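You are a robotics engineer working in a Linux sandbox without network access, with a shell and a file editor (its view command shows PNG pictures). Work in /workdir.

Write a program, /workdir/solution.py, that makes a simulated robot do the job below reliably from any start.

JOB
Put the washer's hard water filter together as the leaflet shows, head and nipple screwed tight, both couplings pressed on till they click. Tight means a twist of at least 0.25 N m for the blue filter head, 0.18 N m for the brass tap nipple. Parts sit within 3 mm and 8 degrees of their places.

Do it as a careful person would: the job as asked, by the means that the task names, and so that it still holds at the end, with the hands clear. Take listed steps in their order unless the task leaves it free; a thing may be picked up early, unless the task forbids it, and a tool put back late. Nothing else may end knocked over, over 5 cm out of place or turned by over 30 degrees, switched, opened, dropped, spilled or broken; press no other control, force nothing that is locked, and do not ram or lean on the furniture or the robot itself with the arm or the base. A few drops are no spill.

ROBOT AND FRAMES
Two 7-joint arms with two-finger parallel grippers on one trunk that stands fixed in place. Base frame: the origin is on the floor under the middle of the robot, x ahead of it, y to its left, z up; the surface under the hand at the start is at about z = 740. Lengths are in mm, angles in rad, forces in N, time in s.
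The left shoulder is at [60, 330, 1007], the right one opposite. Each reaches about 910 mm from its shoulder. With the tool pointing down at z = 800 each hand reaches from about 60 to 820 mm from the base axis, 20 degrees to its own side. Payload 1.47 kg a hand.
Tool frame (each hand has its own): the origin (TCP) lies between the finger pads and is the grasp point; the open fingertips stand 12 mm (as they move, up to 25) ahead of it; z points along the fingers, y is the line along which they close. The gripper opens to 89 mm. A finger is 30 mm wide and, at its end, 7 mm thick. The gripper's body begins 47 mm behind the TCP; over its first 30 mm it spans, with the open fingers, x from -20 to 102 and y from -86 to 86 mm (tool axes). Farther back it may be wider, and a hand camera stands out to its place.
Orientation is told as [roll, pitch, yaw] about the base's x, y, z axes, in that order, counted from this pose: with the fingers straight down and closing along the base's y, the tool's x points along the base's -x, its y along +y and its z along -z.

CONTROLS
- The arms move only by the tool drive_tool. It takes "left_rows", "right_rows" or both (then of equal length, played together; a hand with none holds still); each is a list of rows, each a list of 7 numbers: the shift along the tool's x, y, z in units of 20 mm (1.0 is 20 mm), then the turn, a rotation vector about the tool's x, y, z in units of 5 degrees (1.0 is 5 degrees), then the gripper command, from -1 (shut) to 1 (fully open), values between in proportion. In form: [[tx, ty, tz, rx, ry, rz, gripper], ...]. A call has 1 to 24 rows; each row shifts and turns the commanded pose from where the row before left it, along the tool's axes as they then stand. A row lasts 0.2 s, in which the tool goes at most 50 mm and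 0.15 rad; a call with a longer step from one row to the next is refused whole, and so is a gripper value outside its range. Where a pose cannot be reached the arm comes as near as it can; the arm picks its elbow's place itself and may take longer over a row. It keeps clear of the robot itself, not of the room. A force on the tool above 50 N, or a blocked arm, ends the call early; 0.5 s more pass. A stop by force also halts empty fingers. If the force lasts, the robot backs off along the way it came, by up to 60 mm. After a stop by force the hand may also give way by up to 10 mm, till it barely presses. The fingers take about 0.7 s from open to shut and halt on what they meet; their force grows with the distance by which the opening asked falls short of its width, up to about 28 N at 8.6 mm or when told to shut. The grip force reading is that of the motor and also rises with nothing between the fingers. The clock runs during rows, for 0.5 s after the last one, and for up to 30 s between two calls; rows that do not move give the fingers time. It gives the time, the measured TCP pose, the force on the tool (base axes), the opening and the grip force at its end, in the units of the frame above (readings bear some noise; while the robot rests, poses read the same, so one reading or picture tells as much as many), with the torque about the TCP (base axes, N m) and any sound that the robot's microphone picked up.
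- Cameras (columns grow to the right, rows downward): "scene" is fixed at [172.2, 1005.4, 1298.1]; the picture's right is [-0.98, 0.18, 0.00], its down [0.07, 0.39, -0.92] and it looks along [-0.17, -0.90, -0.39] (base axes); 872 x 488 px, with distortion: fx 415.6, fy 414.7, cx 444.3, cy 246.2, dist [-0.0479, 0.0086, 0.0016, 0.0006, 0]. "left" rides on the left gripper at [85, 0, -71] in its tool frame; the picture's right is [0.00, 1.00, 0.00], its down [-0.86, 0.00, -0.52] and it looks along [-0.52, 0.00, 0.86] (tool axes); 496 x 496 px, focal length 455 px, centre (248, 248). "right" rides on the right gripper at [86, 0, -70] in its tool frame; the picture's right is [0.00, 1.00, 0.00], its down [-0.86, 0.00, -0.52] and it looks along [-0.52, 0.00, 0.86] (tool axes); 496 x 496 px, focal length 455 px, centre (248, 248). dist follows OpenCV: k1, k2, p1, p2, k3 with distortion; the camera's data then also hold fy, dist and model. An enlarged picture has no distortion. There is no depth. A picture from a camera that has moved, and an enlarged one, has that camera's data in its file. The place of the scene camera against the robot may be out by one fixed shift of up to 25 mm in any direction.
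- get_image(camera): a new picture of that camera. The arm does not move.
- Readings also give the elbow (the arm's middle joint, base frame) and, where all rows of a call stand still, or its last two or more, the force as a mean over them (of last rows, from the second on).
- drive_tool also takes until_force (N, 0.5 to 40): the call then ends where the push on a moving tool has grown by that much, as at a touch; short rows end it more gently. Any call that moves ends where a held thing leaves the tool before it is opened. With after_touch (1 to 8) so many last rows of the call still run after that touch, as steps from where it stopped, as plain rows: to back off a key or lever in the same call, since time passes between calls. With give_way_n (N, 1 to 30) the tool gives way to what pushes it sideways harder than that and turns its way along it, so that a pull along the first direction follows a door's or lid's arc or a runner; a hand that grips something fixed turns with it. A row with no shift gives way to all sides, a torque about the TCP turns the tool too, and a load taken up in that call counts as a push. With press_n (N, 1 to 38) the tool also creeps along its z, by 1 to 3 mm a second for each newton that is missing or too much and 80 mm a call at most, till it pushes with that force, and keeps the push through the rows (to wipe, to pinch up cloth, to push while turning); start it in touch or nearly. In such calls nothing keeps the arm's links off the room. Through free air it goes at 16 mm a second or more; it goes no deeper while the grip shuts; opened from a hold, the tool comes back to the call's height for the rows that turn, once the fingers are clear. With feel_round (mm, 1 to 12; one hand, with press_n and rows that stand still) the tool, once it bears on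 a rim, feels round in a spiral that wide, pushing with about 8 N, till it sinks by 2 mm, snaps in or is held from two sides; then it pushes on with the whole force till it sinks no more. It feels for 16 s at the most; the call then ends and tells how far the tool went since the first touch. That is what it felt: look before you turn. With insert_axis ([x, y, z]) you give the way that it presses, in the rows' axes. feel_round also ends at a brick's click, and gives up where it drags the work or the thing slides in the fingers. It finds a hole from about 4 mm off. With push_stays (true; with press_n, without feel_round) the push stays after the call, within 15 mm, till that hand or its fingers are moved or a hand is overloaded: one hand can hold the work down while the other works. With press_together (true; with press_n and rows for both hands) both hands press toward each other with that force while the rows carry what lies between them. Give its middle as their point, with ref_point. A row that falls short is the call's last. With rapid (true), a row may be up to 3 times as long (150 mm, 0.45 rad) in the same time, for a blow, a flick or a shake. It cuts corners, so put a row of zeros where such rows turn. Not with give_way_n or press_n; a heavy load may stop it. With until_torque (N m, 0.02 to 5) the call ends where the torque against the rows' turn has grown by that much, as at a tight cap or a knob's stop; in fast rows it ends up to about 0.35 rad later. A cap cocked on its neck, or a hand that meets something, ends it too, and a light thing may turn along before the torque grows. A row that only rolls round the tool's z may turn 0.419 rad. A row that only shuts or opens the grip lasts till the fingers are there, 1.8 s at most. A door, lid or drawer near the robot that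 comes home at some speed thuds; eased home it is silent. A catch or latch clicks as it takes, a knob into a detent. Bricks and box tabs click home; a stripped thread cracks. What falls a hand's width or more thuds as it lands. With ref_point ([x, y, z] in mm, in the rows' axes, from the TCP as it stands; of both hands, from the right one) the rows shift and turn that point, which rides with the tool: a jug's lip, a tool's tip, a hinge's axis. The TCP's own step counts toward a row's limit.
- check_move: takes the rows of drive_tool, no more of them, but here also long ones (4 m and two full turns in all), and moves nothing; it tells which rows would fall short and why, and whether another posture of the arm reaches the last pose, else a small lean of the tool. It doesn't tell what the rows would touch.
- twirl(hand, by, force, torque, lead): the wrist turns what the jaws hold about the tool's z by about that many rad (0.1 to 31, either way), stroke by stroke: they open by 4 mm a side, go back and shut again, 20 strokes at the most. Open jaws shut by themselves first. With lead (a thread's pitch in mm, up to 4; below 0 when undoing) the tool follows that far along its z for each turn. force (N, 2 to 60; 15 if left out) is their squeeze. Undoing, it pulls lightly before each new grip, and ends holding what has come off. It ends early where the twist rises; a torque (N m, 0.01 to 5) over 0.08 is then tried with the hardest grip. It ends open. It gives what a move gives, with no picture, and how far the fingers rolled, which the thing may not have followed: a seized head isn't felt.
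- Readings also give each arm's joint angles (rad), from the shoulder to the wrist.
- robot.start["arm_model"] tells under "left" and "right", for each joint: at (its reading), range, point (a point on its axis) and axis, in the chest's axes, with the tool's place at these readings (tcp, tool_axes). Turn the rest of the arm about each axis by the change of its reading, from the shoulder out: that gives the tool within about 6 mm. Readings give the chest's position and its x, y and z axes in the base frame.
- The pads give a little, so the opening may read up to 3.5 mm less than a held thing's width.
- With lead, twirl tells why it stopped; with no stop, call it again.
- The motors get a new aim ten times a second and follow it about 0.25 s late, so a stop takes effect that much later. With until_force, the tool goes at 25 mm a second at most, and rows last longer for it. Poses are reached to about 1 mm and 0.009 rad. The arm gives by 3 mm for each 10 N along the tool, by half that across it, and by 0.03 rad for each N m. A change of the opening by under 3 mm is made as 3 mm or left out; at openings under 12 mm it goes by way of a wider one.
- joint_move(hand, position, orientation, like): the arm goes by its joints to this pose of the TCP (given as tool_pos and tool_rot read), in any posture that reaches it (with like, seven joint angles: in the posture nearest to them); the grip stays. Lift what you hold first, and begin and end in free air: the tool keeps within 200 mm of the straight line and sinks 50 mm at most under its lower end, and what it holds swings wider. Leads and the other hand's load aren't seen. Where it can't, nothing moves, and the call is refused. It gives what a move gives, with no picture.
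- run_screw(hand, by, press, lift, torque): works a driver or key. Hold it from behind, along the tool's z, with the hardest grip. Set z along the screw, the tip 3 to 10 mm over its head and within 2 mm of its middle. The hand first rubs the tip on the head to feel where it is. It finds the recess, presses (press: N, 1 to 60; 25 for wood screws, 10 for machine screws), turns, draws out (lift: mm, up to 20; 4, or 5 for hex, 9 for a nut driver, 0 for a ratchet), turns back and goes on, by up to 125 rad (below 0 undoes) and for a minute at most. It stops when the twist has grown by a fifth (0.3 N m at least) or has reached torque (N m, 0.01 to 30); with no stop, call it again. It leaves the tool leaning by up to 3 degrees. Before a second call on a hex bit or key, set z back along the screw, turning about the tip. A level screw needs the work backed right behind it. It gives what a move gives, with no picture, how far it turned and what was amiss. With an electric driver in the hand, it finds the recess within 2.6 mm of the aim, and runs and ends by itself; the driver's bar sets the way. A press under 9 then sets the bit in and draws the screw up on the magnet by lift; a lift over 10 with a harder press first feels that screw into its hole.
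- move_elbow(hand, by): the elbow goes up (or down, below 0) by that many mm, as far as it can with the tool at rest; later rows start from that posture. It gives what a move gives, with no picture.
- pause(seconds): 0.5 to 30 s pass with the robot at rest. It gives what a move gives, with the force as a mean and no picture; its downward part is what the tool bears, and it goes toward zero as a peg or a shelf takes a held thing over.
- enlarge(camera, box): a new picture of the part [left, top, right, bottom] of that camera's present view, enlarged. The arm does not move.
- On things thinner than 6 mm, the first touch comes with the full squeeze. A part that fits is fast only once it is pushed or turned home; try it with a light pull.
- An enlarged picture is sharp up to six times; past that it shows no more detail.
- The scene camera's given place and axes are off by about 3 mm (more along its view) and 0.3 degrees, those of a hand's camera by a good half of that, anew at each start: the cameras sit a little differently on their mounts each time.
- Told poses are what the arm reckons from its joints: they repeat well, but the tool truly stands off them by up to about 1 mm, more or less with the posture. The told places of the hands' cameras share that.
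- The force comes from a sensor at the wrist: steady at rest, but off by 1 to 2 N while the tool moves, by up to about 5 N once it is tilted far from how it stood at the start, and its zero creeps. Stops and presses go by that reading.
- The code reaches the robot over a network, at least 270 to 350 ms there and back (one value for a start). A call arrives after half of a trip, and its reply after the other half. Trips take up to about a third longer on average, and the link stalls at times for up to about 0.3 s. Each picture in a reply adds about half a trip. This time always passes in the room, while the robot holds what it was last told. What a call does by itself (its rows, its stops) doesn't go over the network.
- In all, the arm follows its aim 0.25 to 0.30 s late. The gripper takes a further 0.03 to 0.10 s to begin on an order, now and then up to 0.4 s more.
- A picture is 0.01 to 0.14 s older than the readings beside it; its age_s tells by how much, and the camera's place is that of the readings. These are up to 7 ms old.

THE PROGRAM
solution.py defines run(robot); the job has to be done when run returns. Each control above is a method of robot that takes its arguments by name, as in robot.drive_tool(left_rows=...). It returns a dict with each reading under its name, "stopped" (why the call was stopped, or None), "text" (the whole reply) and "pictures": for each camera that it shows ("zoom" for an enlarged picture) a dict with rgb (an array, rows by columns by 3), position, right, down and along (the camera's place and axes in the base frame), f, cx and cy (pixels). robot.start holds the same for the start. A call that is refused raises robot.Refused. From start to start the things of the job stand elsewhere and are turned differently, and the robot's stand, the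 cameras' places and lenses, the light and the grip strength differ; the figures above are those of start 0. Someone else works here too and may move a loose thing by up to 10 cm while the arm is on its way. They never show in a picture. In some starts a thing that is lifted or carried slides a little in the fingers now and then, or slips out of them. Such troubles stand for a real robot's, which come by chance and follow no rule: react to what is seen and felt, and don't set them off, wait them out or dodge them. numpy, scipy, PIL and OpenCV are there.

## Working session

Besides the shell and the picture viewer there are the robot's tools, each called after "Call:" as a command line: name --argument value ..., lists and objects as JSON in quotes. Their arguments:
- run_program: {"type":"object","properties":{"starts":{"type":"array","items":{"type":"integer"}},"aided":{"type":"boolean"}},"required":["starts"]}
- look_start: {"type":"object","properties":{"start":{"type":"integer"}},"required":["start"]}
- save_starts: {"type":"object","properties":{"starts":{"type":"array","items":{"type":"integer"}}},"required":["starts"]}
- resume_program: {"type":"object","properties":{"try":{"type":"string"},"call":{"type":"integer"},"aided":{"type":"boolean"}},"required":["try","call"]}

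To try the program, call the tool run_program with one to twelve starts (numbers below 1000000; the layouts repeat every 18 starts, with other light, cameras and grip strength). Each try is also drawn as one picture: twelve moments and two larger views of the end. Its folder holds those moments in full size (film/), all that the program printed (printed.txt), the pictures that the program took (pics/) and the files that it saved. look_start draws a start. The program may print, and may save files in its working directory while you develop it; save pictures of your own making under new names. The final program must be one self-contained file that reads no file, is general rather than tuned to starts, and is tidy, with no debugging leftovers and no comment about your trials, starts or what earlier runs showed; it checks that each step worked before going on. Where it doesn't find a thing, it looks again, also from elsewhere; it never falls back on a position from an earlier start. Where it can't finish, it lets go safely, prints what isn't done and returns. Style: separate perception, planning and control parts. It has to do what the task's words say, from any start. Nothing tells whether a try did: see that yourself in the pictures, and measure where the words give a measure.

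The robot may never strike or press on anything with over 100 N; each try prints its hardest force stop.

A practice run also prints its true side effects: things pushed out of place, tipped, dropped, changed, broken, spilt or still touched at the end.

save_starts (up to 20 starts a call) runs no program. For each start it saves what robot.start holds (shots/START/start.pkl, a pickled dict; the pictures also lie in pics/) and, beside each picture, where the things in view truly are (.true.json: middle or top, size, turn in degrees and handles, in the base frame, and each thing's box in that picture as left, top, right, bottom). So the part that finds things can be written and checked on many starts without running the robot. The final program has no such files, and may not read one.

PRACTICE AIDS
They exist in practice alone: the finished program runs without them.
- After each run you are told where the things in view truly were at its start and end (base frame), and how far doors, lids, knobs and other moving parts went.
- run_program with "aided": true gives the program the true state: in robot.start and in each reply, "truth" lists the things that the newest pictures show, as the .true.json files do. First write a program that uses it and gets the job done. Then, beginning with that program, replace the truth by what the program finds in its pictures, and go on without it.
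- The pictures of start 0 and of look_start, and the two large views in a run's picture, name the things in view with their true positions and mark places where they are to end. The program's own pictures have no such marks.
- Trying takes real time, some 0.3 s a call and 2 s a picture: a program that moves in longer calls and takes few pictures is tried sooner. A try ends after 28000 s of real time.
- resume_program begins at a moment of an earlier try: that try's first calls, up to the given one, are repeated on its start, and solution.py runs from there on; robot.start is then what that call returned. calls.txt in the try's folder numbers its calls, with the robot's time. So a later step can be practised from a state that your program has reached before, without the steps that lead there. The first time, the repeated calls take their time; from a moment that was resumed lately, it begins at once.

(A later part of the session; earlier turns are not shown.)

```bash
cd /workdir; wc -l src/*; cat src/0_head.py src/1_parts.py
```

```text
   128 src/0_head.py
   271 src/1_parts.py
   491 src/2_perception.py
   522 src/3_planning.py
   595 src/4_control.py
   134 src/5_job.py
  2141 total
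"""Put the washer's hard water filter together, in the order of its leaflet.

Sections: geometry, the parts, perception, planning, control, the job.
Lengths are in mm and angles in rad; places are in the base frame unless said otherwise.
"""
from contextlib import suppress
from dataclasses import dataclass, field, replace
from functools import cached_property, lru_cache
from itertools import cycle, islice, product
from operator import attrgetter

import cv2
import numpy as np
from scipy import ndimage
from scipy.optimize import least_squares
from scipy.spatial.transform import Rotation

# =====================================================================================
# Geometry
# =====================================================================================

TABLE = 740.0
UP = np.array([0.0, 0.0, 1.0])
TOOL_DOWN = np.diag([-1.0, 1.0, -1.0])
DEG = np.pi / 180
HEADINGS = np.arange(0, 360, 15) * DEG


class Trouble(Exception):
    """Something did not go as planned; the step may be tried again."""


class NoWay(Trouble):
    """The planner finds no way to do it."""


class Hidden(Trouble):
    """What marks a seat does not show in the picture."""


class Replan(Trouble):
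    """A close look showed a thing otherwise than it was planned for."""


def unit(v):
    v = np.asarray(v, float)
    return v / np.maximum(np.linalg.norm(v, axis=-1, keepdims=True), 1e-12)


def level(heading):
    """The level unit vector with this heading."""
    return np.array([np.cos(heading), np.sin(heading), 0.0])


def heading_of(v):
    return float(np.arctan2(v[1], v[0]))


def wrap(angle):
    return (angle + np.pi) % (2 * np.pi) - np.pi


def at_height(point, z):
    return np.array([point[0], point[1], z], float)


def level_distance(a, b):
    return float(np.hypot(a[0] - b[0], a[1] - b[1]))


def turn(rotation_vector):
    return Rotation.from_rotvec(rotation_vector).as_matrix()


def turn_between(start, end):
    """The rotation vector, in base axes, that takes one orientation to another."""
    return Rotation.from_matrix(end @ start.T).as_rotvec()


def angle_between(a, b):
    return float(np.arccos(np.clip(unit(a) @ unit(b), -1, 1)))


@dataclass(frozen=True)
class Pose:
    """A place and an orientation, whose columns are the x, y and z axes."""

    p: np.ndarray
    R: np.ndarray

    def __matmul__(self, other):
        return Pose(self.p + self.R @ other.p, self.R @ other.R)

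    def inverse(self):
        return Pose(-self.R.T @ self.p, self.R.T)

    def apply(self, points):
        return self.p + np.asarray(points, float) @ self.R.T

    def shifted(self, by):
        return Pose(self.p + by, self.R)

    def rolled(self, angle):
        return Pose(self.p, self.R @ turn(angle * UP))

    @property
    def z(self):
        return self.R[:, 2]


def tilted(heading, tilt=0.0):
    """The orientation whose z axis leans by `tilt` from the vertical toward `heading`."""
    return turn(heading * UP) @ turn([0.0, tilt, 0.0])


def tool_axes(heading, lean=0.0, side=0.0):
    """A tool that points down with its camera toward `heading`.

    With `lean` the hand leans toward its camera, with `side` toward one of its fingers.
    """
    return tilted(heading, lean) @ turn([np.pi + side, 0.0, 0.0])


def finger_reach(opening):
    """How far the fingertips stand ahead of the TCP; they swing on parallel links."""
    return np.sqrt(55.0 ** 2 - (np.asarray(opening) / 2 - 9.04) ** 2) - 30.04


# =====================================================================================
# The parts
# =====================================================================================

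PAINTS = ("blue", "green", "red", "orange", "brass", "yellow", "white", "steel", "grey", "black", "wood")
BLUE, GREEN, RED, ORANGE, BRASS, YELLOW, WHITE, STEEL, GREY, BLACK, WOOD = range(len(PAINTS))
ANY = -1


@dataclass
class Features:
    """What a shape shows to an eye: points on edges, on painted faces and just outside it."""

    edges: np.ndarray
    tangents: np.ndarray
    faces: np.ndarray
    paints: np.ndarray
    fringe: np.ndarray

    def moved(self, pose):
        return Features(pose.apply(self.edges), self.tangents @ pose.R.T,
                        pose.apply(self.faces), self.paints, pose.apply(self.fringe))

    def kept(self, test):
        edge, face = test(self.edges), test(self.faces)
        return Features(self.edges[edge], self.tangents[edge], self.faces[face], self.paints[face],
                        self.fringe[test(self.fringe)])

    @staticmethod
    def joined(pieces):
        return Features(*(np.concatenate(arrays) for arrays in zip(*(vars(p).values() for p in pieces))))


class Solid:
    """A solid of revolution about z.

    Its outline is a loop of (radius, height, paint): outward along the bottom, up the outside
    and back. The paint is that of the face which starts at that corner.
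    """

    GRID = 0.1
    STEPS = np.concatenate([np.arange(0.5, 4, 0.5), np.arange(4, 64, 1.2)])

    def __init__(self, *outline):
        self.corners = np.array([corner[:2] for corner in outline], float)
        self.paints = np.array([corner[2] for corner in outline])
        self.sides = np.roll(self.corners, -1, 0) - self.corners
        self.normals = unit(self.sides[:, ::-1] * [1, -1])
        self.radius, self.height = self.corners.max(0)
        self.filled = np.zeros((int(self.height / self.GRID) + 20, int(self.radius / self.GRID) + 20), np.uint8)
        cv2.fillPoly(self.filled, [np.round((self.corners + [0, 1]) / self.GRID).astype(np.int32)], 1)
        self.filled = cv2.erode(self.filled, np.ones((3, 3), np.uint8))

    def contains(self, points):
        rows = np.clip((points[..., 2] + 1) / self.GRID + 0.5, 0, self.filled.shape[0] - 1)
        columns = np.minimum(np.hypot(points[..., 0], points[..., 1]) / self.GRID + 0.5, self.filled.shape[1] - 1)
        return self.filled[rows.astype(int), columns.astype(int)] > 0

    def hides(self, points, eye, steps=STEPS):
        """Which points lie behind the solid; all in its own frame."""
        return self.contains(points[:, None] + unit(eye - points)[:, None] * steps[:, None]).any(1)

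    def depth_below(self, axis):
        """How far the solid reaches below its origin when its axis points this way."""
        return float(np.max(self.corners[:, 0] * np.hypot(axis[0], axis[1]) - self.corners[:, 1] * axis[2]))

    def features(self, pose, eye):
        sight = eye - pose.p
        across = unit(np.cross(pose.z, sight + 1e-6))
        facing = Pose(pose.p, np.column_stack([np.cross(across, pose.z), across, pose.z]))
        bearing = round(angle_between(sight, pose.z) / (2 * DEG))
        return self._seen_from(bearing, round(8 * np.log(np.linalg.norm(sight)))).moved(facing)

    @lru_cache(maxsize=4000)
    def _seen_from(self, bearing, remoteness):
        eye = np.exp(remoteness / 8) * np.array([np.sin(2 * DEG * bearing) + 1e-6, 0, np.cos(2 * DEG * bearing)])
        edges, tangents = self._edges(eye)
        faces, paints = self._faces(eye)
        middle = UP * self.height / 2
        outward = unit(np.cross(tangents, eye - edges))
        outward *= np.sign(np.sum(outward * (edges - middle), 1))[:, None]
        fringe = (edges + 3 * outward)[::2]
        fringe = fringe[~self.hides(fringe, eye, np.arange(-60, 60, 1.0))]
        return Features(edges, tangents, faces, paints, fringe).kept(lambda points: ~self.hides(points, eye))

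    def _facing(self, side, radius, height, angles, eye):
        return self.normals[side, 0] * (eye[0] * np.cos(angles) - radius) + self.normals[side, 1] * (eye[2] - height)

    @staticmethod
    def around(radius, height, angles):
        return np.stack(np.broadcast_arrays(radius * np.cos(angles), radius * np.sin(angles), height), -1)

    def _edges(self, eye, spacing=1.3):
        points, tangents = [], []
        for i, (radius, height) in enumerate(self.corners):
            if radius > 1:
                angles = np.linspace(0, 2 * np.pi, int(2 * np.pi * radius / spacing), endpoint=False)
                before, after = (self._facing(side, radius, height, angles, eye) > 0 for side in (i - 1, i))
                sharp = self.normals[i - 1] @ self.normals[i] < 0.8 or self.paints[i - 1] != self.paints[i]
                angles = angles[(before ^ after) | (before & after & sharp)]
                points.append(self.around(radius, height, angles))
                tangents.append(self.around(1.0, 0.0, angles + np.pi / 2))
            (outward, upward), length = self.normals[i], np.linalg.norm(self.sides[i])
            if outward > 0.1 and length > 1.5:
                cosine = (outward * radius - upward * (eye[2] - height)) / (outward * eye[0])
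                for angle in (np.arccos(cosine), -np.arccos(cosine)) if abs(cosine) < 1 else ():
                    along = self.corners[i] + np.arange(spacing / 2, length, spacing)[:, None] * unit(self.sides[i])
                    points.append(self.around(along[:, 0], along[:, 1], angle))
                    tangents.append(self.around(*unit(self.sides[i]), np.full(len(along), angle)))
        return np.concatenate(points), np.concatenate(tangents)

    def _faces(self, eye, count=900):
        areas = (self.corners[:, 0] + self.sides[:, 0] / 2) * np.linalg.norm(self.sides, axis=1)
        chance = np.random.default_rng(0)
        side = chance.choice(len(areas), count, p=areas / areas.sum())
        radius, height = (self.corners[side] + chance.uniform(0.1, 0.9, (count, 1)) * self.sides[side]).T
        angles = chance.uniform(0, 2 * np.pi, count)
        seen = self._facing(side, radius, height, angles, eye) > chance.random(count) * np.linalg.norm(eye)
        seen &= self.paints[side] != ANY
        return self.around(radius, height, angles)[seen], self.paints[side][seen]


def bossed_disc(paint):
    return Solid((5.6, 0, paint), (19, 0, paint), (19, 2.8, paint), (9, 2.8, paint), (9, 12, paint), (5.6, 12, ANY))


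def cartridge(height, paint, side):
    return Solid((6.2, 0, paint), (18.5, 0, side), (18.5, height, paint), (6.2, height, ANY),
                 (5.5, height - 1, ANY), (5.5, 1, ANY))


def coupling(collar, body):
    return Solid((7.6, 0, collar), (13.2, 0, collar), (13.2, 17, collar), (11.1, 17, body), (11.1, 27, body),
                 (6.3, 31, body), (6.6, 36, body), (5.9, 46, body), (4, 46, ANY), (4, 18, ANY), (7.6, 18, ANY))


@dataclass(frozen=True, eq=False)
class Part:
    """A part of the filter. Its origin is the middle of its bottom face, as it is to be fitted."""

    name: str
    shape: Solid
    key_paint: int
    width: float = 0.0  # between the fingers when it is taken upright
    tips: float = 0.0  # height of the fingertips over its origin in that grip
    girth: float = 0.0  # between the fingers when it is taken lying
    lies_at: tuple = ()  # tilts at which it can rest on its side
    reversible: bool = False


STRAINER = Part("steel strainer", bossed_disc(STEEL), STEEL, 18.0, 5.5)
WHITE_CARTRIDGE = Part("white cartridge", cartridge(36, WHITE, STEEL), WHITE, 37.0, 22.0, 37.0, (90 * DEG,), True)
DIVIDER = Part("green divider", bossed_disc(GREEN), GREEN, 18.0, 5.5)
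ORANGE_CARTRIDGE = Part("orange cartridge", cartridge(26, ORANGE, ORANGE), ORANGE, 37.0, 13.0, 37.0, (90 * DEG,), True)
RING = Part("sealing ring", Solid((23.8, 0, BLACK), (27.5, 0, BLACK), (27.5, 5, BLACK), (23.8, 5, BLACK)),
            BLACK, 9.0, -0.5, reversible=True)
HEAD = Part("filter head", Solid((23.5, 0, BLUE), (27.5, 0, BLUE), (27.5, 18.4, BLUE), (25.8, 20, BLUE),
                                 (14.6, 20, BLUE), (14.6, 31, BLUE), (11.2, 31, BLUE), (10.5, 30, BLUE),
                                 (10.5, 20, ANY), (0, 20, ANY), (0, 14, ANY), (23.5, 14, BLUE)),
            BLUE, 55.0, 4.0, 55.0, (90 * DEG,))
WASHER = Part("screen washer", Solid((0, 0, RED), (9.9, 0, RED), (9.9, 2.9, RED), (5.7, 2.9, ANY), (5.7, 11, ANY),
                                     (4.6, 13, ANY), (2.5, 14, ANY), (0, 14, ANY)),
              RED, 11.4, 5.5, 19.8, (112 * DEG,))
NIPPLE = Part("tap nipple", Solid((4, 0, BRASS), (9.9, 0, BRASS), (9.9, 11, BRASS), (14, 11, BRASS),
                                  (14, 21.6, BRASS), (7, 21.6, BRASS), (7, 36.8, BRASS), (5.8, 38, BRASS),
                                  (4, 38, ANY)),
              BRASS, 28.0, 12.0, 28.0, (92 * DEG, 114 * DEG, 70 * DEG))
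YELLOW_COUPLING = Part("yellow coupling", coupling(YELLOW, STEEL), YELLOW, 22.2, 18.5, 26.4, (100 * DEG,))
GREY_COUPLING = Part("grey coupling", coupling(GREY, GREY), GREY, 22.2, 18.5, 26.4, (100 * DEG,))

REST_HEIGHT, REST_RADIUS = 13.0, 36.0
RING_BORE = 23.8
RING_WALL = 23.4  # from the ring's middle to the middle of a grip on its wall
BASE_HEIGHT, BASE_HALF_WIDTH, BASE_BACK, BASE_FRONT = 12.0, 29.0, -34.0, 74.0
SPIGOT_PLACE, SPIGOT_TOP = 56.0, 28.0
FLANGE_HEIGHT, ROD_HEIGHT, NECK_TOP, PORT_TOP = 83.0, 98.8, 102.0, 122.0
SPIGOT = Part("spigot", Solid((0, 0, ANY), (7, 0, BLUE), (7, 14.8, BLUE), (5.8, 16, BLUE), (3.8, 16, BLACK), (0, 16, ANY)), WOOD)
FLANGE = Part("flange", Solid((23, 0, BLUE), (27.5, 0, BLUE), (27.5, 3, BLUE), (23, 3, ANY)), BLUE)
ROD = Part("rod", Solid((0, 0, ANY), (5, 0, ANY), (5, 1, WHITE), (3.2, 3, WHITE), (0, 3, ANY)), WHITE)
TUBE = Solid((0, 0, ANY), (23, 0, ANY), (23, 72, ANY), (0, 72, ANY))


class BowlShape:
    """The bowl: its origin is under the tube's axis and its x axis points to the spigot."""

    radius, height = 27.5, NECK_TOP

    def __init__(self):
        angles = np.linspace(0, np.pi / 2, 14)
        corners = [(BASE_FRONT, 1, 20.0), (BASE_BACK, 1, 14.0), (BASE_BACK, -1, 14.0), (BASE_FRONT, -1, 20.0)]
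        loop = np.concatenate([
            np.array([x - np.sign(x) * r, y * (BASE_HALF_WIDTH - r), 0]) + Solid.around(r, 0.0, angles + i * np.pi / 2)
            for i, (x, y, r) in enumerate(corners)])
        loop = np.vstack([loop, loop[:1]])
        lengths = np.concatenate([[0], np.cumsum(np.linalg.norm(np.diff(loop, axis=0), axis=1))])
        self.rim = np.column_stack([np.interp(np.arange(0, lengths[-1], 1.6), lengths, c) for c in loop.T])
        self.along = unit(np.roll(self.rim, -1, 0) - np.roll(self.rim, 1, 0))
        self.deck = np.array([(x, y, BASE_HEIGHT) for x in np.arange(-26, 66, 5.0) for y in np.arange(-22.5, 23, 5)])

    def features(self, pose, eye):
        eye = pose.inverse().apply(eye)
        outward = np.cross(self.along, UP)
        near = np.sum(outward * (eye - self.rim), 1) > 0
        outline = self.rim + np.where(near, 0.5, BASE_HEIGHT - 0.5)[:, None] * UP
        base = Features(outline, self.along, self.deck, np.full(len(self.deck), BLUE), (outline + 4 * outward)[::2])
        foot = UP * BASE_HEIGHT
        spigot = SPIGOT.shape.features(Pose(foot + [SPIGOT_PLACE, 0, 0], np.eye(3)), eye)
        low = Features.joined([base, replace(spigot, fringe=spigot.fringe[:0])])
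        low = low.kept(lambda points: ~TUBE.hides(points - foot, eye - foot, np.arange(0, 150, 3.0)))
        flange = FLANGE.shape.features(Pose(UP * FLANGE_HEIGHT, np.eye(3)), eye)
        return Features.joined([low, replace(flange, fringe=flange.fringe[:0])]).moved(pose)


BOWL = Part("filter bowl", BowlShape(), BLUE, 55.0, 74.0)


@dataclass(frozen=True)
class Step:
    """A step of the leaflet. The heights are those of the part's origin over the table."""

    part: Part
    mouth: float  # where it meets the rim of its seat
    lodged: float  # how far the hand can lower it without force
    home: float
    pitch: float = 0.0  # of its thread
    twist: float = 0.0  # N m to tighten it with
    clicks: bool = False

    @property
    def drops_in(self):
        """Whether the part falls into a hollow when it is let go."""
        return not (self.pitch or self.clicks or self.part is RING)


LEAFLET = (
    Step(STRAINER, NECK_TOP, NECK_TOP - STRAINER.tips, 12.0),
    Step(WHITE_CARTRIDGE, NECK_TOP, NECK_TOP - WHITE_CARTRIDGE.tips, 24.0),
    Step(DIVIDER, NECK_TOP, NECK_TOP - DIVIDER.tips, 60.0),
    Step(ORANGE_CARTRIDGE, NECK_TOP, NECK_TOP - ORANGE_CARTRIDGE.tips, 72.0),
    Step(RING, NECK_TOP, NECK_TOP - RING.tips, 86.0),
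    Step(HEAD, NECK_TOP, 100.0, 91.0, pitch=3.0, twist=0.45),
    Step(WASHER, PORT_TOP, PORT_TOP - WASHER.tips, 110.5),
    Step(NIPPLE, PORT_TOP, 120.0, 113.0, pitch=1.8, twist=0.3),
    Step(YELLOW_COUPLING, 151.0, 146.0, 135.0, clicks=True),
    Step(GREY_COUPLING, SPIGOT_TOP, 23.0, 12.0, clicks=True),
)


@dataclass(frozen=True)
class Thing:
    """A part where it is believed to be; `match` tells how well a picture bore that out."""

    part: Part
    pose: Pose
    match: float = 0.0

    @property
    def middle(self):
        return self.pose.p + self.pose.z * self.part.shape.height / 2

    @property
    def tilt(self):
        return angle_between(self.pose.z, UP)

    @property
    def heading(self):
        """Where the top of a thing on the table leans to, or where the bowl's spigot is."""
        return heading_of(np.cross(self.pose.R[:, 1], UP))
```

```bash
cd /workdir; cat src/5_job.py
```

```text
# =====================================================================================
# The job
# =====================================================================================


class Job:
    """Works through the leaflet, checking each step and trying it again if need be."""

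    TRIES = 9

    def __init__(self, robot):
        link = Link(robot)
        self.world = World()
        self.planner = Planner(self.world, (Hand(link, "left"), Hand(link, "right")))
        self.mover = Mover(self.planner)
        self.scout = Scout(self.world, self.mover)
        self.worker = Worker(self.world, self.mover, self.scout)
        self.done = []

    def persist(self, action, *arguments):
        """Do something, making things safe and starting it anew after each mishap."""
        tries = 0.0
        while tries < self.TRIES:
            try:
                return action(*arguments)
            except Replan:
                tries += 0.3
            except Trouble as trouble:
                tries += 1.0
                print(f"Trying again: {trouble}.")
                self.tidy(self.worker.make_safe)
        raise Trouble("too many tries")

    @staticmethod
    def tidy(action, *arguments):
        try:
            action(*arguments)
        except Trouble as trouble:
            print(f"While clearing up: {trouble}.")

    def station_bowl(self):
        """See to it that the bowl stands where both hands can work on it."""
        bowl = self.scout.locate(BOWL)
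        moved = self.world.station is None or level_distance(bowl.pose.p, self.world.station) > 15
        if moved and NIPPLE not in self.world.fast:
            move = self.planner.move_to_station()
            if move:
                self.worker.move(*move)
            self.world.station = self.world.things[BOWL].pose.p

    def fetch(self, step):
        """Get the part into a hand, upright; stand it up or shift it first if it needs that."""
        for _ in range(4):
            thing = self.scout.locate(step.part)
            grasp = self.planner.grasp_to_fit(thing, step) if thing.tilt < 30 * DEG else None
            if grasp:
                self.scout.calibrate(grasp.hand)
                self.worker.take(grasp)
                return grasp.hand
            self.worker.move(*self.planner.prepare(thing))
        raise Trouble(f"the {step.part.name} does not stay upright")

    def missing(self, part):
        """A part is not on its seat: take note of it and have the step done anew."""
        del self.world.fitted[part]
        raise Trouble(f"the {part.name} is not on its seat")

    def settle_in(self, step):
        """See to it that a part which drops into a hollow has done so."""
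        for _ in range(4):
            shows, sticks_out = self.scout.peer_in(step)
            if not shows and self.scout.search(step.part):
                self.missing(step.part)
            if not sticks_out:
                return
            self.worker.tamp(step)
        raise Trouble(f"the {step.part.name} does not drop in")

    def work_home(self, step):
        """Screw or press a part on its seat till it is fast and is seen to be home."""
        part = step.part
        for turns in range(4):
            seen = self.scout.inspect(step)
            if seen.match < FAIR_MATCH:
                seen = self.scout.inspect(step)
            if seen.match < FAIR_MATCH:
                self.missing(part)
            height = self.world.fitted[part] = max(seen.pose.p[2] - TABLE, step.home)
            if height < step.home + 3 + step.clicks and seen.tilt < 8 * DEG and (part is RING or part in self.world.fast):
                return
            if part is RING or (step.pitch and turns and height > step.lodged - 2):
                self.worker.take_off(step, seen)
                raise Trouble(f"the {part.name} sat askew")
            if step.pitch:
                self.station_bowl()
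                self.worker.screw(step)
            else:
                self.worker.press_again(step, seen)
        raise Trouble(f"the {part.name} does not go home")

    def fit(self, step):
        """One step of the leaflet: put the part on its seat, work it home and see that it is."""
        part = step.part
        self.scout.locate(BOWL)
        if part not in self.world.fitted and not self.scout.search(part):
            if step.drops_in and not self.scout.peer_in(step)[0]:
                raise Trouble(f"the {part.name} is nowhere to be seen")
            self.world.fitted[part] = step.lodged  # it may have fallen onto its seat
        if part not in self.world.fitted:
            self.station_bowl()
            self.scout.calibrate(self.worker.right)
            self.worker.seat(self.fetch(step), step)
        if step.drops_in:
            self.settle_in(step)
        else:
            self.work_home(step)
        self.world.fitted[part] = step.home

    def run(self):
        try:
            self.persist(self.scout.survey)
            for step in LEAFLET[len(self.done):]:
                self.persist(self.fit, step)
                self.done.append(step)
        except Trouble as trouble:
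            print(f"Giving up: {trouble}.")
        for hand in self.planner.hands:
            self.tidy(self.mover.park, hand)
        undone = [step.part.name for step in LEAFLET if step not in self.done]
        print(f"Not fitted: {', '.join(undone)}." if undone else "The filter is put together.")


def run(robot):
    Job(robot).run()
```

```bash
cd /workdir; cat src/2_perception.py
```

```text
# =====================================================================================
# Perception
# =====================================================================================

WOOD_COLOUR = np.array([180.0, 160.0, 131.0])
USUAL_BRIGHTNESS = 128.0  # of the wood in a picture
EDGE_BINS = 8
GOOD_MATCH, FAIR_MATCH, POOR_MATCH = 0.5, 0.35, 0.2
CLEARLY_BETTER = 0.07
BY_MATCH = attrgetter("match")


def ramp(value, zero, one):
    return np.clip((value - zero) / (one - zero), 0, 1)


def band(value, low, high, soft):
    return ramp(value, low - soft, low) * ramp(value, high + soft, high)


def paint_maps(rgb):
    """How much each pixel looks like each paint, in a picture balanced on the table's wood."""
    hue, chroma, light = cv2.split(cv2.cvtColor(rgb / np.float32(WOOD_COLOUR[0]), cv2.COLOR_RGB2HSV))
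    hue = (hue + 60) % 360 - 60
    neutral = ramp(chroma, 0.21, 0.13)
    bright = ramp(light, 1.15, 1.3) * ramp(chroma, 0.25, 0.35)
    vivid = np.maximum(ramp(chroma, 0.38, 0.52), bright)
    maps = {
        BLUE: band(hue, 190, 225, 20) * ramp(chroma, 0.08, 0.22),
        GREEN: band(hue, 100, 160, 25) * ramp(chroma, 0.08, 0.2),
        RED: band(hue, -15, 9, 8) * ramp(chroma, 0.25, 0.42),
        ORANGE: band(hue, 20, 40, 8) * vivid + 0.8 * band(hue, 48, 52, 8) * bright,
        BRASS: band(hue, 35, 56, 7) * vivid,
        YELLOW: band(hue, 41, 62, 6) * vivid * ramp(light, 0.15, 0.6),
        WHITE: neutral * ramp(light, 0.7, 1.15),
        STEEL: np.maximum(neutral, ramp(chroma, 0.4, 0.3) * ramp(light, 0.7, 0.45) * 0.7),
        GREY: ramp(chroma, 0.24, 0.14) * band(light, 0.3, 0.8, 0.3),
        BLACK: ramp(light, 0.7, 0.4) * ramp(chroma, 0.42, 0.28),
        WOOD: band(hue, 28, 48, 8) * band(chroma, 0.23, 0.36, 0.07) * band(light, 0.45, 1.4, 0.15),
    }
    return np.clip([maps[paint] for paint in range(len(PAINTS))], 0, 1).astype(np.float32)


def finger_boxes(opening):
    """The corners of boxes round the fingers and their links, in the tool frame."""
    tip, inner = finger_reach(opening), opening / 2
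    spans = [((-16, 16), (inner - 0.3, inner + 8), (tip + 1, tip - 12)),
             ((-16, 16), (inner - 0.3, inner + 15), (tip - 10, tip - 38)),
             ((-12, 12), (inner + 3, inner + 45), (tip - 30, -60))]
    return [np.array(list(product(*span))) * [1, side, 1] for span in spans for side in (1, -1)]


def camera_pose(picture):
    axes = np.column_stack([picture["right"], picture["down"], picture["along"]])
    return Pose(np.array(picture["position"], float), Rotation.from_matrix(axes).as_matrix())


class Lens:
    """What has been learnt about one hand's camera: its colour cast and how it truly sits."""

    PLACE = np.array([85.15, 0.0, -70.15])  # in the tool frame
    MOUNT_SPREAD = np.array([1.5, 1.5, 2.2, 0.003, 0.003, 0.003])

    def __init__(self, picture, tool):
        self.mount = Pose(self.PLACE, tool.R.T @ camera_pose(picture).R)
        self.offsets = []  # of the camera's told places from where the tool's readings put it
        self.focal, self.size = picture["f"], picture["rgb"].shape[0]
        self.centre = np.array([picture["cx"], picture["cy"]])
        self.cast = None
        self.error = np.zeros(6)
        self.calibrated = False

    @staticmethod
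    def corrected(camera, error):
        return camera @ Pose(error[:3], turn(error[3:]))

    def pose_in(self, picture, tool):
        """The camera's pose for this picture, brought into line with the tool's readings."""
        told = camera_pose(picture)
        self.offsets.append(told.p - tool.apply(self.PLACE))
        return told.shifted(-np.median(self.offsets, axis=0))

    def box_round(self, tool, point, radius):
        """The part of the camera's view that shows a ball round this point."""
        seen = (tool @ self.mount).inverse().apply(point)
        half = np.clip(self.focal * radius / seen[2], self.size / 12, self.size / 2)
        x, y = np.clip(self.centre + self.focal * seen[:2] / seen[2], half, self.size - half)
        return [float(v) for v in (x - half, y - half, x + half, y + half)]

    def learn_cast(self, picture):
        """Take the colour cast from a picture whose middle shows mostly table."""
        middle = slice(self.size // 4, 3 * self.size // 4)
        cast = WOOD_COLOUR / np.median(picture["rgb"][middle, middle, :3], axis=(0, 1))
        self.cast = cast / cast[1]

    def calibrate(self, sightings):
        """Find the mounting error that makes views of one point agree; return what is left, in mm."""
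        rays = [view.camera.inverse().apply(point) for view, point in sightings]
        height = sightings[0][1][2]

        def misfits(unknowns):
            cameras = [self.corrected(view.told, unknowns[:6]) for view, _ in sightings]
            return np.concatenate([(camera.p + camera.R @ ray * (height - camera.p[2]) / (camera.R @ ray)[2])[:2]
                                   - unknowns[6:] for camera, ray in zip(cameras, rays)])

        best = least_squares(lambda x: np.concatenate([misfits(x) / 0.15, x[:6] / self.MOUNT_SPREAD]),
                             np.concatenate([np.zeros(6), sightings[0][1][:2]]), x_scale="jac").x
        left_over = float(np.abs(misfits(best)).max())
        if left_over < 0.6:
            self.error, self.calibrated = best[:6], True
        return left_over


class View:
    """One picture of a hand's camera, made ready for matching shapes near `focus`."""

    MARGIN = 90

    def __init__(self, picture, lens, tool, opening, focus):
        self.told = lens.pose_in(picture, tool)
        self.tool = self.told @ lens.mount.inverse()
        self.camera = lens.corrected(self.told, lens.error)
        self.eye = self.camera.p
        self.focal, self.centre = picture["f"], np.array([picture["cx"], picture["cy"]]) - 0.5
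        self.scale = self.focal / np.linalg.norm(focus - self.eye)
        rgb = np.asarray(picture["rgb"], np.float32)[..., :3]
        self.clear = np.ones(rgb.shape[:2], np.uint8)
        for box in finger_boxes(opening):
            self.cover(self.tool.apply(box), 0.0 if lens.calibrated else 2.5)
        self.rgb = self._balanced(rgb * lens.cast.astype(np.float32))
        self.shrink = min(1.0, 1.6 / self.scale)

    def _balanced(self, rgb):
        sample = rgb[::4, ::4]
        hue, chroma, light = cv2.split(cv2.cvtColor(sample, cv2.COLOR_RGB2HSV))
        wood = (self.clear[::4, ::4] > 0) & (hue > 25) & (hue < 50) & (chroma > 0.2) & (chroma < 0.4) & (light > 40)
        trust = ramp(wood.mean(), 0.03, 0.3)
        brightness = USUAL_BRIGHTNESS + (trust * (np.percentile(light[wood], 60) - USUAL_BRIGHTNESS) if trust else 0.0)
        return rgb * np.float32(WOOD_COLOUR[0] / brightness)

    def project(self, points):
        seen = (points - self.eye) @ self.camera.R
        return self.centre + self.focal * seen[..., :2] / np.maximum(seen[..., 2:], 1.0)

    def on_level(self, pixels, z):
        flat = (np.asarray(pixels, float) - self.centre) / self.focal
        rays = np.concatenate([flat, np.ones(flat.shape[:-1] + (1,))], -1) @ self.camera.R.T
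        return self.eye + rays * (z - self.eye[2]) / np.minimum(rays[..., 2:], -0.05)

    def cover(self, points, margin=0.0):
        """Leave out the region in which these points lie."""
        points = np.concatenate([points + margin * side * axis for axis in self.camera.R.T[:2] for side in (1, -1)])
        cv2.fillConvexPoly(self.clear, cv2.convexHull(np.round(self.project(points)).astype(np.int32)), 0)

    def shows(self, points):
        pixels = np.round(self.project(points)).astype(int)
        inside = ((pixels >= 2) & (pixels < len(self.clear) - 2)).all(-1)
        pixels = pixels * inside[..., None]
        return inside & (self.clear[pixels[..., 1], pixels[..., 0]] > 0)

    def _shrunk(self, image):
        return cv2.resize(image, None, fx=self.shrink, fy=self.shrink, interpolation=cv2.INTER_AREA)

    def small(self, points):
        """Where points fall in the reduced maps."""
        return (self.project(points) + 0.5) * self.shrink - 0.5

    @cached_property
    def tone(self):
        return cv2.GaussianBlur(np.sqrt(self.rgb), (0, 0), 1.0)

    @cached_property
    def paints(self):
        return paint_maps(cv2.GaussianBlur(self._shrunk(self.rgb), (0, 0), 0.6))

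    @cached_property
    def darkness(self):
        return ramp(self._shrunk(self.rgb)[..., 1], 150, 60)

    @cached_property
    def clear_small(self):
        return self._shrunk(self.clear.astype(np.float32)) > 0.9

    @cached_property
    def evidence(self):
        """Maps of paints and of edges in each direction, framed by a margin that tells nothing."""
        tone = cv2.GaussianBlur(np.sqrt(self._shrunk(self.rgb)), (0, 0), 0.7)
        gx, gy = (cv2.Sobel(tone, cv2.CV_32F, *order) / 8 for order in ((1, 0), (0, 1)))
        slopes = [np.linalg.norm(gx * np.cos(a) + gy * np.sin(a), axis=2) for a in np.arange(EDGE_BINS) * np.pi / EDGE_BINS]
        whole = np.sqrt((gx ** 2 + gy ** 2).sum(2))
        edges = [cv2.GaussianBlur((slope ** 2 / (whole ** 2 + 0.12)) ** 2, (0, 0), 0.6) for slope in slopes]
        maps = np.where(self.clear_small, np.concatenate([self.paints, edges]), 0.25).astype(np.float32)
        return np.pad(maps, ((0, 0), (self.MARGIN,) * 2, (self.MARGIN,) * 2), constant_values=0.25)

    def edge_normals(self, features):
        pixels = self.project(features.edges)
        return pixels, unit(self.project(features.edges + 0.1 * features.tangents) - pixels)[:, ::-1] * [1, -1]

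    def nearest_edges(self, pixels, normals, reach):
        """Distance along each normal to the clearest edge within reach, and its contrast."""
        steps = np.arange(-np.ceil(reach) - 1.5, np.ceil(reach) + 1.6, 0.5)
        line = (pixels[:, None] + normals[:, None] * steps[:, None]).astype(np.float32)
        tones = cv2.remap(self.tone, line[..., 0], line[..., 1], cv2.INTER_LINEAR, borderMode=cv2.BORDER_REPLICATE)
        contrast, steps = np.linalg.norm(tones[:, 4:] - tones[:, :-4], axis=2), steps[2:-2]
        left, middle, right = contrast[:, :-2], contrast[:, 1:-1], contrast[:, 2:]
        peaks = middle * ((middle >= left) & (middle > right))
        row, best = np.arange(len(pixels)), np.argmax(peaks * np.exp(-(steps[1:-1] / reach) ** 2), 1)
        left, middle, right = left[row, best], middle[row, best], right[row, best]
        offset = np.clip(0.25 * (right - left) / np.maximum(2 * middle - left - right, 1e-6), -0.25, 0.25)
        return steps[1:-1][best] + offset, peaks[row, best]


def match_shifts(view, thing, shifts):
    """How well the thing, moved by each of the shifts, explains the picture (0 to 1)."""
    features = thing.part.shape.features(thing.pose, view.eye)
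    if not len(features.faces) or not len(features.edges):
        return np.zeros(len(shifts))
    maps = view.evidence
    size = maps.shape[1]
    moves = np.round(view.small(thing.middle + shifts) - view.small(thing.middle)).astype(int)

    def mean_at(points, layers):
        pixels = np.round(view.small(points)).astype(int) + view.MARGIN
        places = np.clip(pixels + moves[:, None], 0, size - 1)
        return maps.ravel()[(layers * size + places[..., 1]) * size + places[..., 0]].mean(1)

    normals = view.edge_normals(features)[1]
    directions = np.round(np.arctan2(normals[:, 1], normals[:, 0]) * EDGE_BINS / np.pi).astype(int) % EDGE_BINS
    thin = slice(None, None, 1 + len(normals) // 150)
    outline = mean_at(features.edges[thin], len(PAINTS) + directions[thin])
    paint = mean_at(features.faces, features.paints)
    apart = 1 - mean_at(features.fringe, thing.part.key_paint) if len(features.fringe) else 1.0
    return np.sqrt(outline * paint * apart)


def best_match(view, guesses, reach, step=1.5, axes=np.eye(3)[:2]):
    """The best of the guesses, each tried at all shifts along the axes within reach."""
    offsets = np.arange(-round(reach / step), round(reach / step) + 1) * step
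    shifts = np.array(list(product(offsets, repeat=len(axes)))) @ axes
    best = replace(guesses[0], match=0.0)
    for guess in guesses:
        scores = match_shifts(view, guess, shifts)
        if scores.max() > best.match:
            best = Thing(guess.part, guess.pose.shifted(shifts[scores.argmax()]), float(scores.max()))
    return best


def refine(view, thing, freedom, axes=np.eye(3)):
    """Fit the thing's edges to the picture.

    `freedom` gives the expected error of three shifts along `axes` and three turns about them.
    """
    change = np.zeros(6)
    middle, pose = thing.middle, thing.pose
    for reach in (2.5, 1.8, 1.2, 0.8, 0.6, 0.5):
        features = thing.part.shape.features(pose, view.eye).kept(view.shows)
        if len(features.edges) < 20:
            return replace(thing, match=0.0)
        pixels, normals = view.edge_normals(features)
        distances, contrast = view.nearest_edges(pixels, normals, max(1.5, reach * view.scale))
        motions = list(axes.T) + [np.cross(axis, features.edges - middle) for axis in axes.T]
        slopes = np.column_stack([np.sum((view.project(features.edges + 1e-3 * m) - pixels) * normals, 1) * 1e3
                                  for m in motions])
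        spread, step = max(0.7, 0.25 * reach * view.scale), np.zeros(6)
        prior = 1 / np.maximum(freedom, 1e-5) ** 2
        for _ in range(4):
            weights = 0.1 * np.minimum(contrast / 0.8, 1) ** 2 / (spread ** 2 + (distances - slopes @ step) ** 2)
            step = np.linalg.solve(slopes.T * weights @ slopes + np.diag(prior),
                                   slopes.T @ (weights * distances) - prior * change)
        change += step
        rotation = turn(axes @ change[3:])
        pose = Pose(middle + axes @ change[:3] + rotation @ (thing.pose.p - middle), rotation @ thing.pose.R)
    fitted = Thing(thing.part, pose)
    return replace(fitted, match=float(match_shifts(view, fitted, np.zeros((1, 3)))[0]))


def resting(part, place, heading, tilt, floor=TABLE):
    """The part at rest on a level floor, with its middle over this place."""
    axes = tilted(heading, tilt)
    if part is BOWL:
        return Thing(part, Pose(at_height(place, floor), axes))
    origin = place - axes[:, 2] * part.shape.height / 2
    return Thing(part, Pose(at_height(origin, floor + part.shape.depth_below(axes[:, 2])), axes))


def ways_to_rest(part, view, spot):
    """All the ways in which the part could rest so as to show its key paint at this pixel."""
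    if part is BOWL:
        centre = view.on_level(spot, TABLE + BASE_HEIGHT)
        return [resting(part, centre - 25 * level(h), h, 0.0) for h in HEADINGS]
    floors = (TABLE + REST_HEIGHT, TABLE) if part is RING else (TABLE,)
    ways = [(0.0, 0.0, floor) for floor in floors]
    ways += [(h, tilt, TABLE) for tilt in part.lies_at for h in (HEADINGS[:12] if part.reversible else HEADINGS)]
    guesses = []
    for way in ways:
        guess = resting(part, np.zeros(3), *way)
        guesses.append(resting(part, view.on_level(spot, guess.middle[2]), *way))
    return guesses


def settle(view, thing):
    """Refine a thing that rests on the table, or on something level."""
    if thing.part is BOWL:
        return refine(view, thing, np.array([5, 5, 0, 0, 0, 0.2]))
    if abs(thing.pose.z[2]) > 0.99:
        return refine(view, thing, np.array([5, 5, 0, 0, 0, 0]))
    return refine(view, thing, np.array([5, 5, 0.3, 0, 0.05, 0.2]), tilted(heading_of(thing.pose.z)))


def likely_spots(view, part, allowed, count):
    """Pixels round which the part's key paint stands out from the table."""
    size = view.scale * view.shrink * (38 if part is BOWL else part.shape.radius)
    paint = view.darkness if part is RING else view.paints[part.key_paint]
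    inside, around = (cv2.GaussianBlur(paint * view.clear_small, (0, 0), k * size) for k in (0.55, 1.6))
    response = inside - 0.8 * around
    on_wood = cv2.GaussianBlur(view.paints[WOOD], (0, 0), size + 12 * view.scale * view.shrink) > 0.25
    rows, columns = np.nonzero((response == ndimage.maximum_filter(response, int(size) | 1)) & (response > 0.025) & on_wood)
    spots = (np.column_stack([columns, rows]) + 0.5) / view.shrink - 0.5
    spots = spots[np.argsort(-response[rows, columns])]
    return [spot for spot in spots if allowed(view.on_level(spot, TABLE + 10))][:count]


def detect_at(view, part, spot, reach=14.0):
    """The best way in which the part could rest about this pixel."""
    rough = [best_match(view, [guess], reach, reach / 7) for guess in ways_to_rest(part, view, spot)]
    rough = sorted(rough, key=BY_MATCH, reverse=True)[:3]
    return max([settle(view, best_match(view, [thing], reach / 7, 0.7)) for thing in rough
                if thing.match >= 0.6 * rough[0].match], key=BY_MATCH)


def detect(view, part, allowed, count=3):
    """Places where the picture seems to show the part, the likeliest first."""
    found = [detect_at(view, part, spot, 30.0 if part is BOWL else 14.0)
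             for spot in likely_spots(view, part, allowed, count)]
    return sorted(found, key=BY_MATCH, reverse=True)


def identify(view, guess, parts):
    """Which of the parts an enlarged view shows where this one was guessed."""
    spot = view.project(guess.middle)
    rivals = [recheck(view, guess)]
    if guess.part is not BOWL:
        rivals += [detect_at(view, part, spot) for part in parts if part is not guess.part]
    return max(rivals, key=BY_MATCH)


def recheck(view, thing):
    """The thing as this picture shows it, if it is still about where it was."""
    if thing.part is BOWL:
        turned = [Thing(BOWL, thing.pose.rolled(angle * DEG)) for angle in (0, -6, 6)]
        as_before = refine(view, thing, np.array([1.0, 1.0, 0, 0, 0, 0.02]))
        afresh, margin = settle(view, best_match(view, turned, 9.0, 1.0)), 0.04
    else:
        as_before = settle(view, best_match(view, [thing], 9.0, 1.0))
        afresh = detect_at(view, thing.part, view.project(thing.middle))
        margin = CLEARLY_BETTER if abs(afresh.tilt - as_before.tilt) > 45 * DEG else 0.02
    return afresh if afresh.match > as_before.match + margin else as_before


def fit_landmark(view, landmark):
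    """Where an upright part of the filter is, at its known height."""
    return refine(view, best_match(view, [landmark], 5.0, 0.7), np.array([3.0, 3.0, 0, 0, 0, 0]))


def fit_droop(view, load):
    """How a ring hangs from the fingers that hold its wall."""
    grip = UP * finger_reach(RING.width)
    droops = np.arange(-24, 25, 1.5) * DEG
    hangs = [Pose(grip, turn([droop, 0, 0])) @ load.pose.shifted(-grip) for droop in droops]
    matches = np.array([best_match(view, [Thing(RING, view.tool @ hang)], 1.5, 0.5, view.tool.R.T[:2]).match for hang in hangs])
    best = np.argmax(matches - 0.5 * np.minimum(np.abs(droops), 0.1))
    return Thing(RING, hangs[best], float(matches[best]))


def fit_in_hand(view, load):
    """Where a held part sits between the fingers: a little aside, or sunk along their pads."""
    if load.part is RING:
        return fit_droop(view, load)
    expected = Thing(load.part, view.tool @ load.pose)
    sight, across = unit(expected.middle - view.eye), view.tool.R[:, 1]
    axes = np.column_stack([unit(np.cross(across, sight)), across, sight])
    sunk = best_match(view, [replace(expected, pose=expected.pose.shifted(-4 * UP))], 9.0, 0.5, UP[None])
    kept, sunk = (refine(view, guess, np.array([1.0, 0.2, 2.0, 0.0, 0.01, 0.0]), axes) for guess in (expected, sunk))
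    best = sunk if sunk.match > kept.match + CLEARLY_BETTER else kept
    aside, down = (np.linalg.solve(np.column_stack([way, across, sight]), best.middle - expected.middle)[0] * way
                   for way in (unit(np.cross(across, UP)), UP))
    shift = aside if np.linalg.norm(aside) < 1.8 else down
    return Thing(load.part, view.tool.inverse() @ expected.pose.shifted(shift), best.match)


def paint_share(view, points, paint):
    """How much of this paint the picture shows at these points."""
    columns, rows = np.round(view.small(points[view.shows(points)])).astype(int).T
    return float(view.paints[paint][rows, columns].sum()) / max(len(rows), 1)


def shows_paint(view, thing):
    """Whether the picture has the thing's key paint where it should be."""
    features = thing.part.shape.features(thing.pose, view.eye)
    return paint_share(view, features.faces[features.paints == thing.part.key_paint], thing.part.key_paint) > 0.25


def shows_ribs(view, strainer):
    """Whether light and dark alternate round the strainer's disc."""
    pixels = np.round(view.project(strainer.pose.apply(Solid.around(15.0, 2.8, np.arange(0, 360, 4) * DEG)))).astype(int)
    tones = view.tone[..., 1][tuple(np.clip(pixels, 0, len(view.tone) - 1).T[::-1])]
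    return np.median(np.abs(np.diff(tones))) > 0.22


def fit_height(view, thing, low, high):
    """The part, kept on its upright axis, at the height between these that suits the picture best."""
    middle = Thing(thing.part, Pose(at_height(thing.pose.p, TABLE + (low + high) / 2), thing.pose.R))
    guesses = [replace(middle, pose=middle.pose.shifted(UP * z)) for z in np.arange(low - high, high - low + 1, 8.0) / 2]
    up_and_across = np.array([UP, unit(np.cross(UP, view.eye - middle.middle))])
    return refine(view, best_match(view, guesses, 3.0, 0.5, up_and_across), np.array([0.3, 0.3, 2.0, 0.01, 0.01, 0.0]))


def fit_caught(view, ring):
    """The ring as it would hang with one side caught on the rim of the neck."""
    guesses = [Thing(RING, Pose(at_height(ring.pose.p, TABLE + NECK_TOP - 22 * np.sin(tilt)), tilted(heading, tilt)))
               for tilt, heading in product((10 * DEG, 20 * DEG), HEADINGS[::2])]
    caught = refine(view, best_match(view, guesses, 3.0, 1.0), np.array([2.0, 2.0, 2.0, 0.1, 0.1, 0.0]))
    top = caught.pose.apply(Solid.around(25.6, 5.0, np.arange(0, 360, 6) * DEG))
    high_side = top[top[:, 2] > np.percentile(top[:, 2], 70)]
    return caught if paint_share(view, high_side, BLACK) > 0.4 else replace(caught, match=0.0)


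class Room:
    """The table as the pictures show it: its near edge, the wall at its right and what stands on it."""

    CELL = 5.0
    XS, YS = np.arange(150, 1000, CELL), np.arange(-750, 460, CELL)
    LEAFLET_LEAN = 33 * DEG

    def __init__(self):
        self.cells = np.stack(np.broadcast_arrays(self.XS[:, None], self.YS, TABLE), -1)
        self.colours = []
        self.near, self.wall, self.doubt = 250.0, -490.0, 90.0
        self.back = np.full(len(self.YS), 2000.0)
        self.clutter = []

    def add(self, view):
        pixels = view.project(self.cells).astype(np.float32)
        colour = cv2.remap(cv2.blur(view.rgb, (3, 3)), pixels[..., 0], pixels[..., 1], cv2.INTER_LINEAR)
        self.colours.append(np.where(view.shows(self.cells)[..., None], colour, np.nan))

    @staticmethod
    def _rise(places, layers, within):
        """Where, along the first axis of the layers, the values rise most."""
        steps = np.ma.masked_invalid(np.concatenate([layer[3:] - layer[:-3] for layer in layers], 1))
        rises = np.ma.median(steps, axis=1).filled(0.0) * (steps.count(1) > 20)
        middles = (places[3:] + places[:-3]) / 2
        return float(middles[np.argmax(np.convolve(rises, np.ones(3), "same") * within(middles))])

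    def measure(self, things):
        """Work out the bounds; every thing that was found lies inside them."""
        places = np.array([thing.middle[:2] for thing in things])
        self.doubt = 5.0
        light = [np.log(colour[:, self.YS > -450, 0] + 5) for colour in self.colours]
        self.near = self._rise(self.XS, light, lambda x: x < places[:, 0].min() - 15)
        warmth = [np.log((colour[..., 1] + 5) / (colour[..., 2] + 5))[self.XS > self.near + 20].T for colour in self.colours]
        self.wall = self._rise(self.YS, warmth, lambda y: y < places[:, 1].min() - 15)
        wood = np.max([paint_maps(np.nan_to_num(colour))[WOOD] for colour in self.colours], 0)
        seen = np.any([np.isfinite(colour[..., 0]) for colour in self.colours], 0)
        apart = np.linalg.norm(self.cells[:, :, None, :2] - places, axis=-1).min(-1)
        other = (wood < 0.35) & seen & (apart > 45) & (self.XS[:, None] > self.near + 25) & (self.YS > self.wall + 30)
        large = other & ndimage.binary_opening(ndimage.binary_closing(other, np.ones((3, 3))) | ~seen, np.ones((14, 14)))
        large = ndimage.binary_opening(large, np.ones((3, 14)))
        self.back = ndimage.minimum_filter1d(np.where(large, self.XS[:, None], 2000.0).min(0), 13)
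        small = ndimage.binary_opening(other & (apart > 110) & (self.XS[:, None] < self.back - 20), np.ones((3, 3)))
        self.clutter = [(*self.cells[box].mean((0, 1))[:2], self.CELL * np.hypot(*small[box].shape) / 2, TABLE + 40)
                        for box in ndimage.find_objects(ndimage.label(small)[0])]

    def behind(self, points):
        return np.interp(points[..., 1], self.YS, self.back)

    def clearance(self, points):
        """Distance to the wall, or to the leaflet that leans back from its foot."""
        leaflet = ((self.behind(points) - points[..., 0]) * np.cos(self.LEAFLET_LEAN)
                   + (points[..., 2] - TABLE) * np.sin(self.LEAFLET_LEAN))
        return np.minimum(points[..., 1] - self.wall, leaflet)

    def holds(self, point):
        """Whether a part may lie here."""
        return self.inset(point) > -self.doubt and point[0] < 830 and point[1] < 400

    def inset(self, points):
        """How far inside the table's bounds the points lie."""
        return np.minimum.reduce([points[..., 0] - self.near, points[..., 1] - self.wall, self.behind(points) - points[..., 0]])
```

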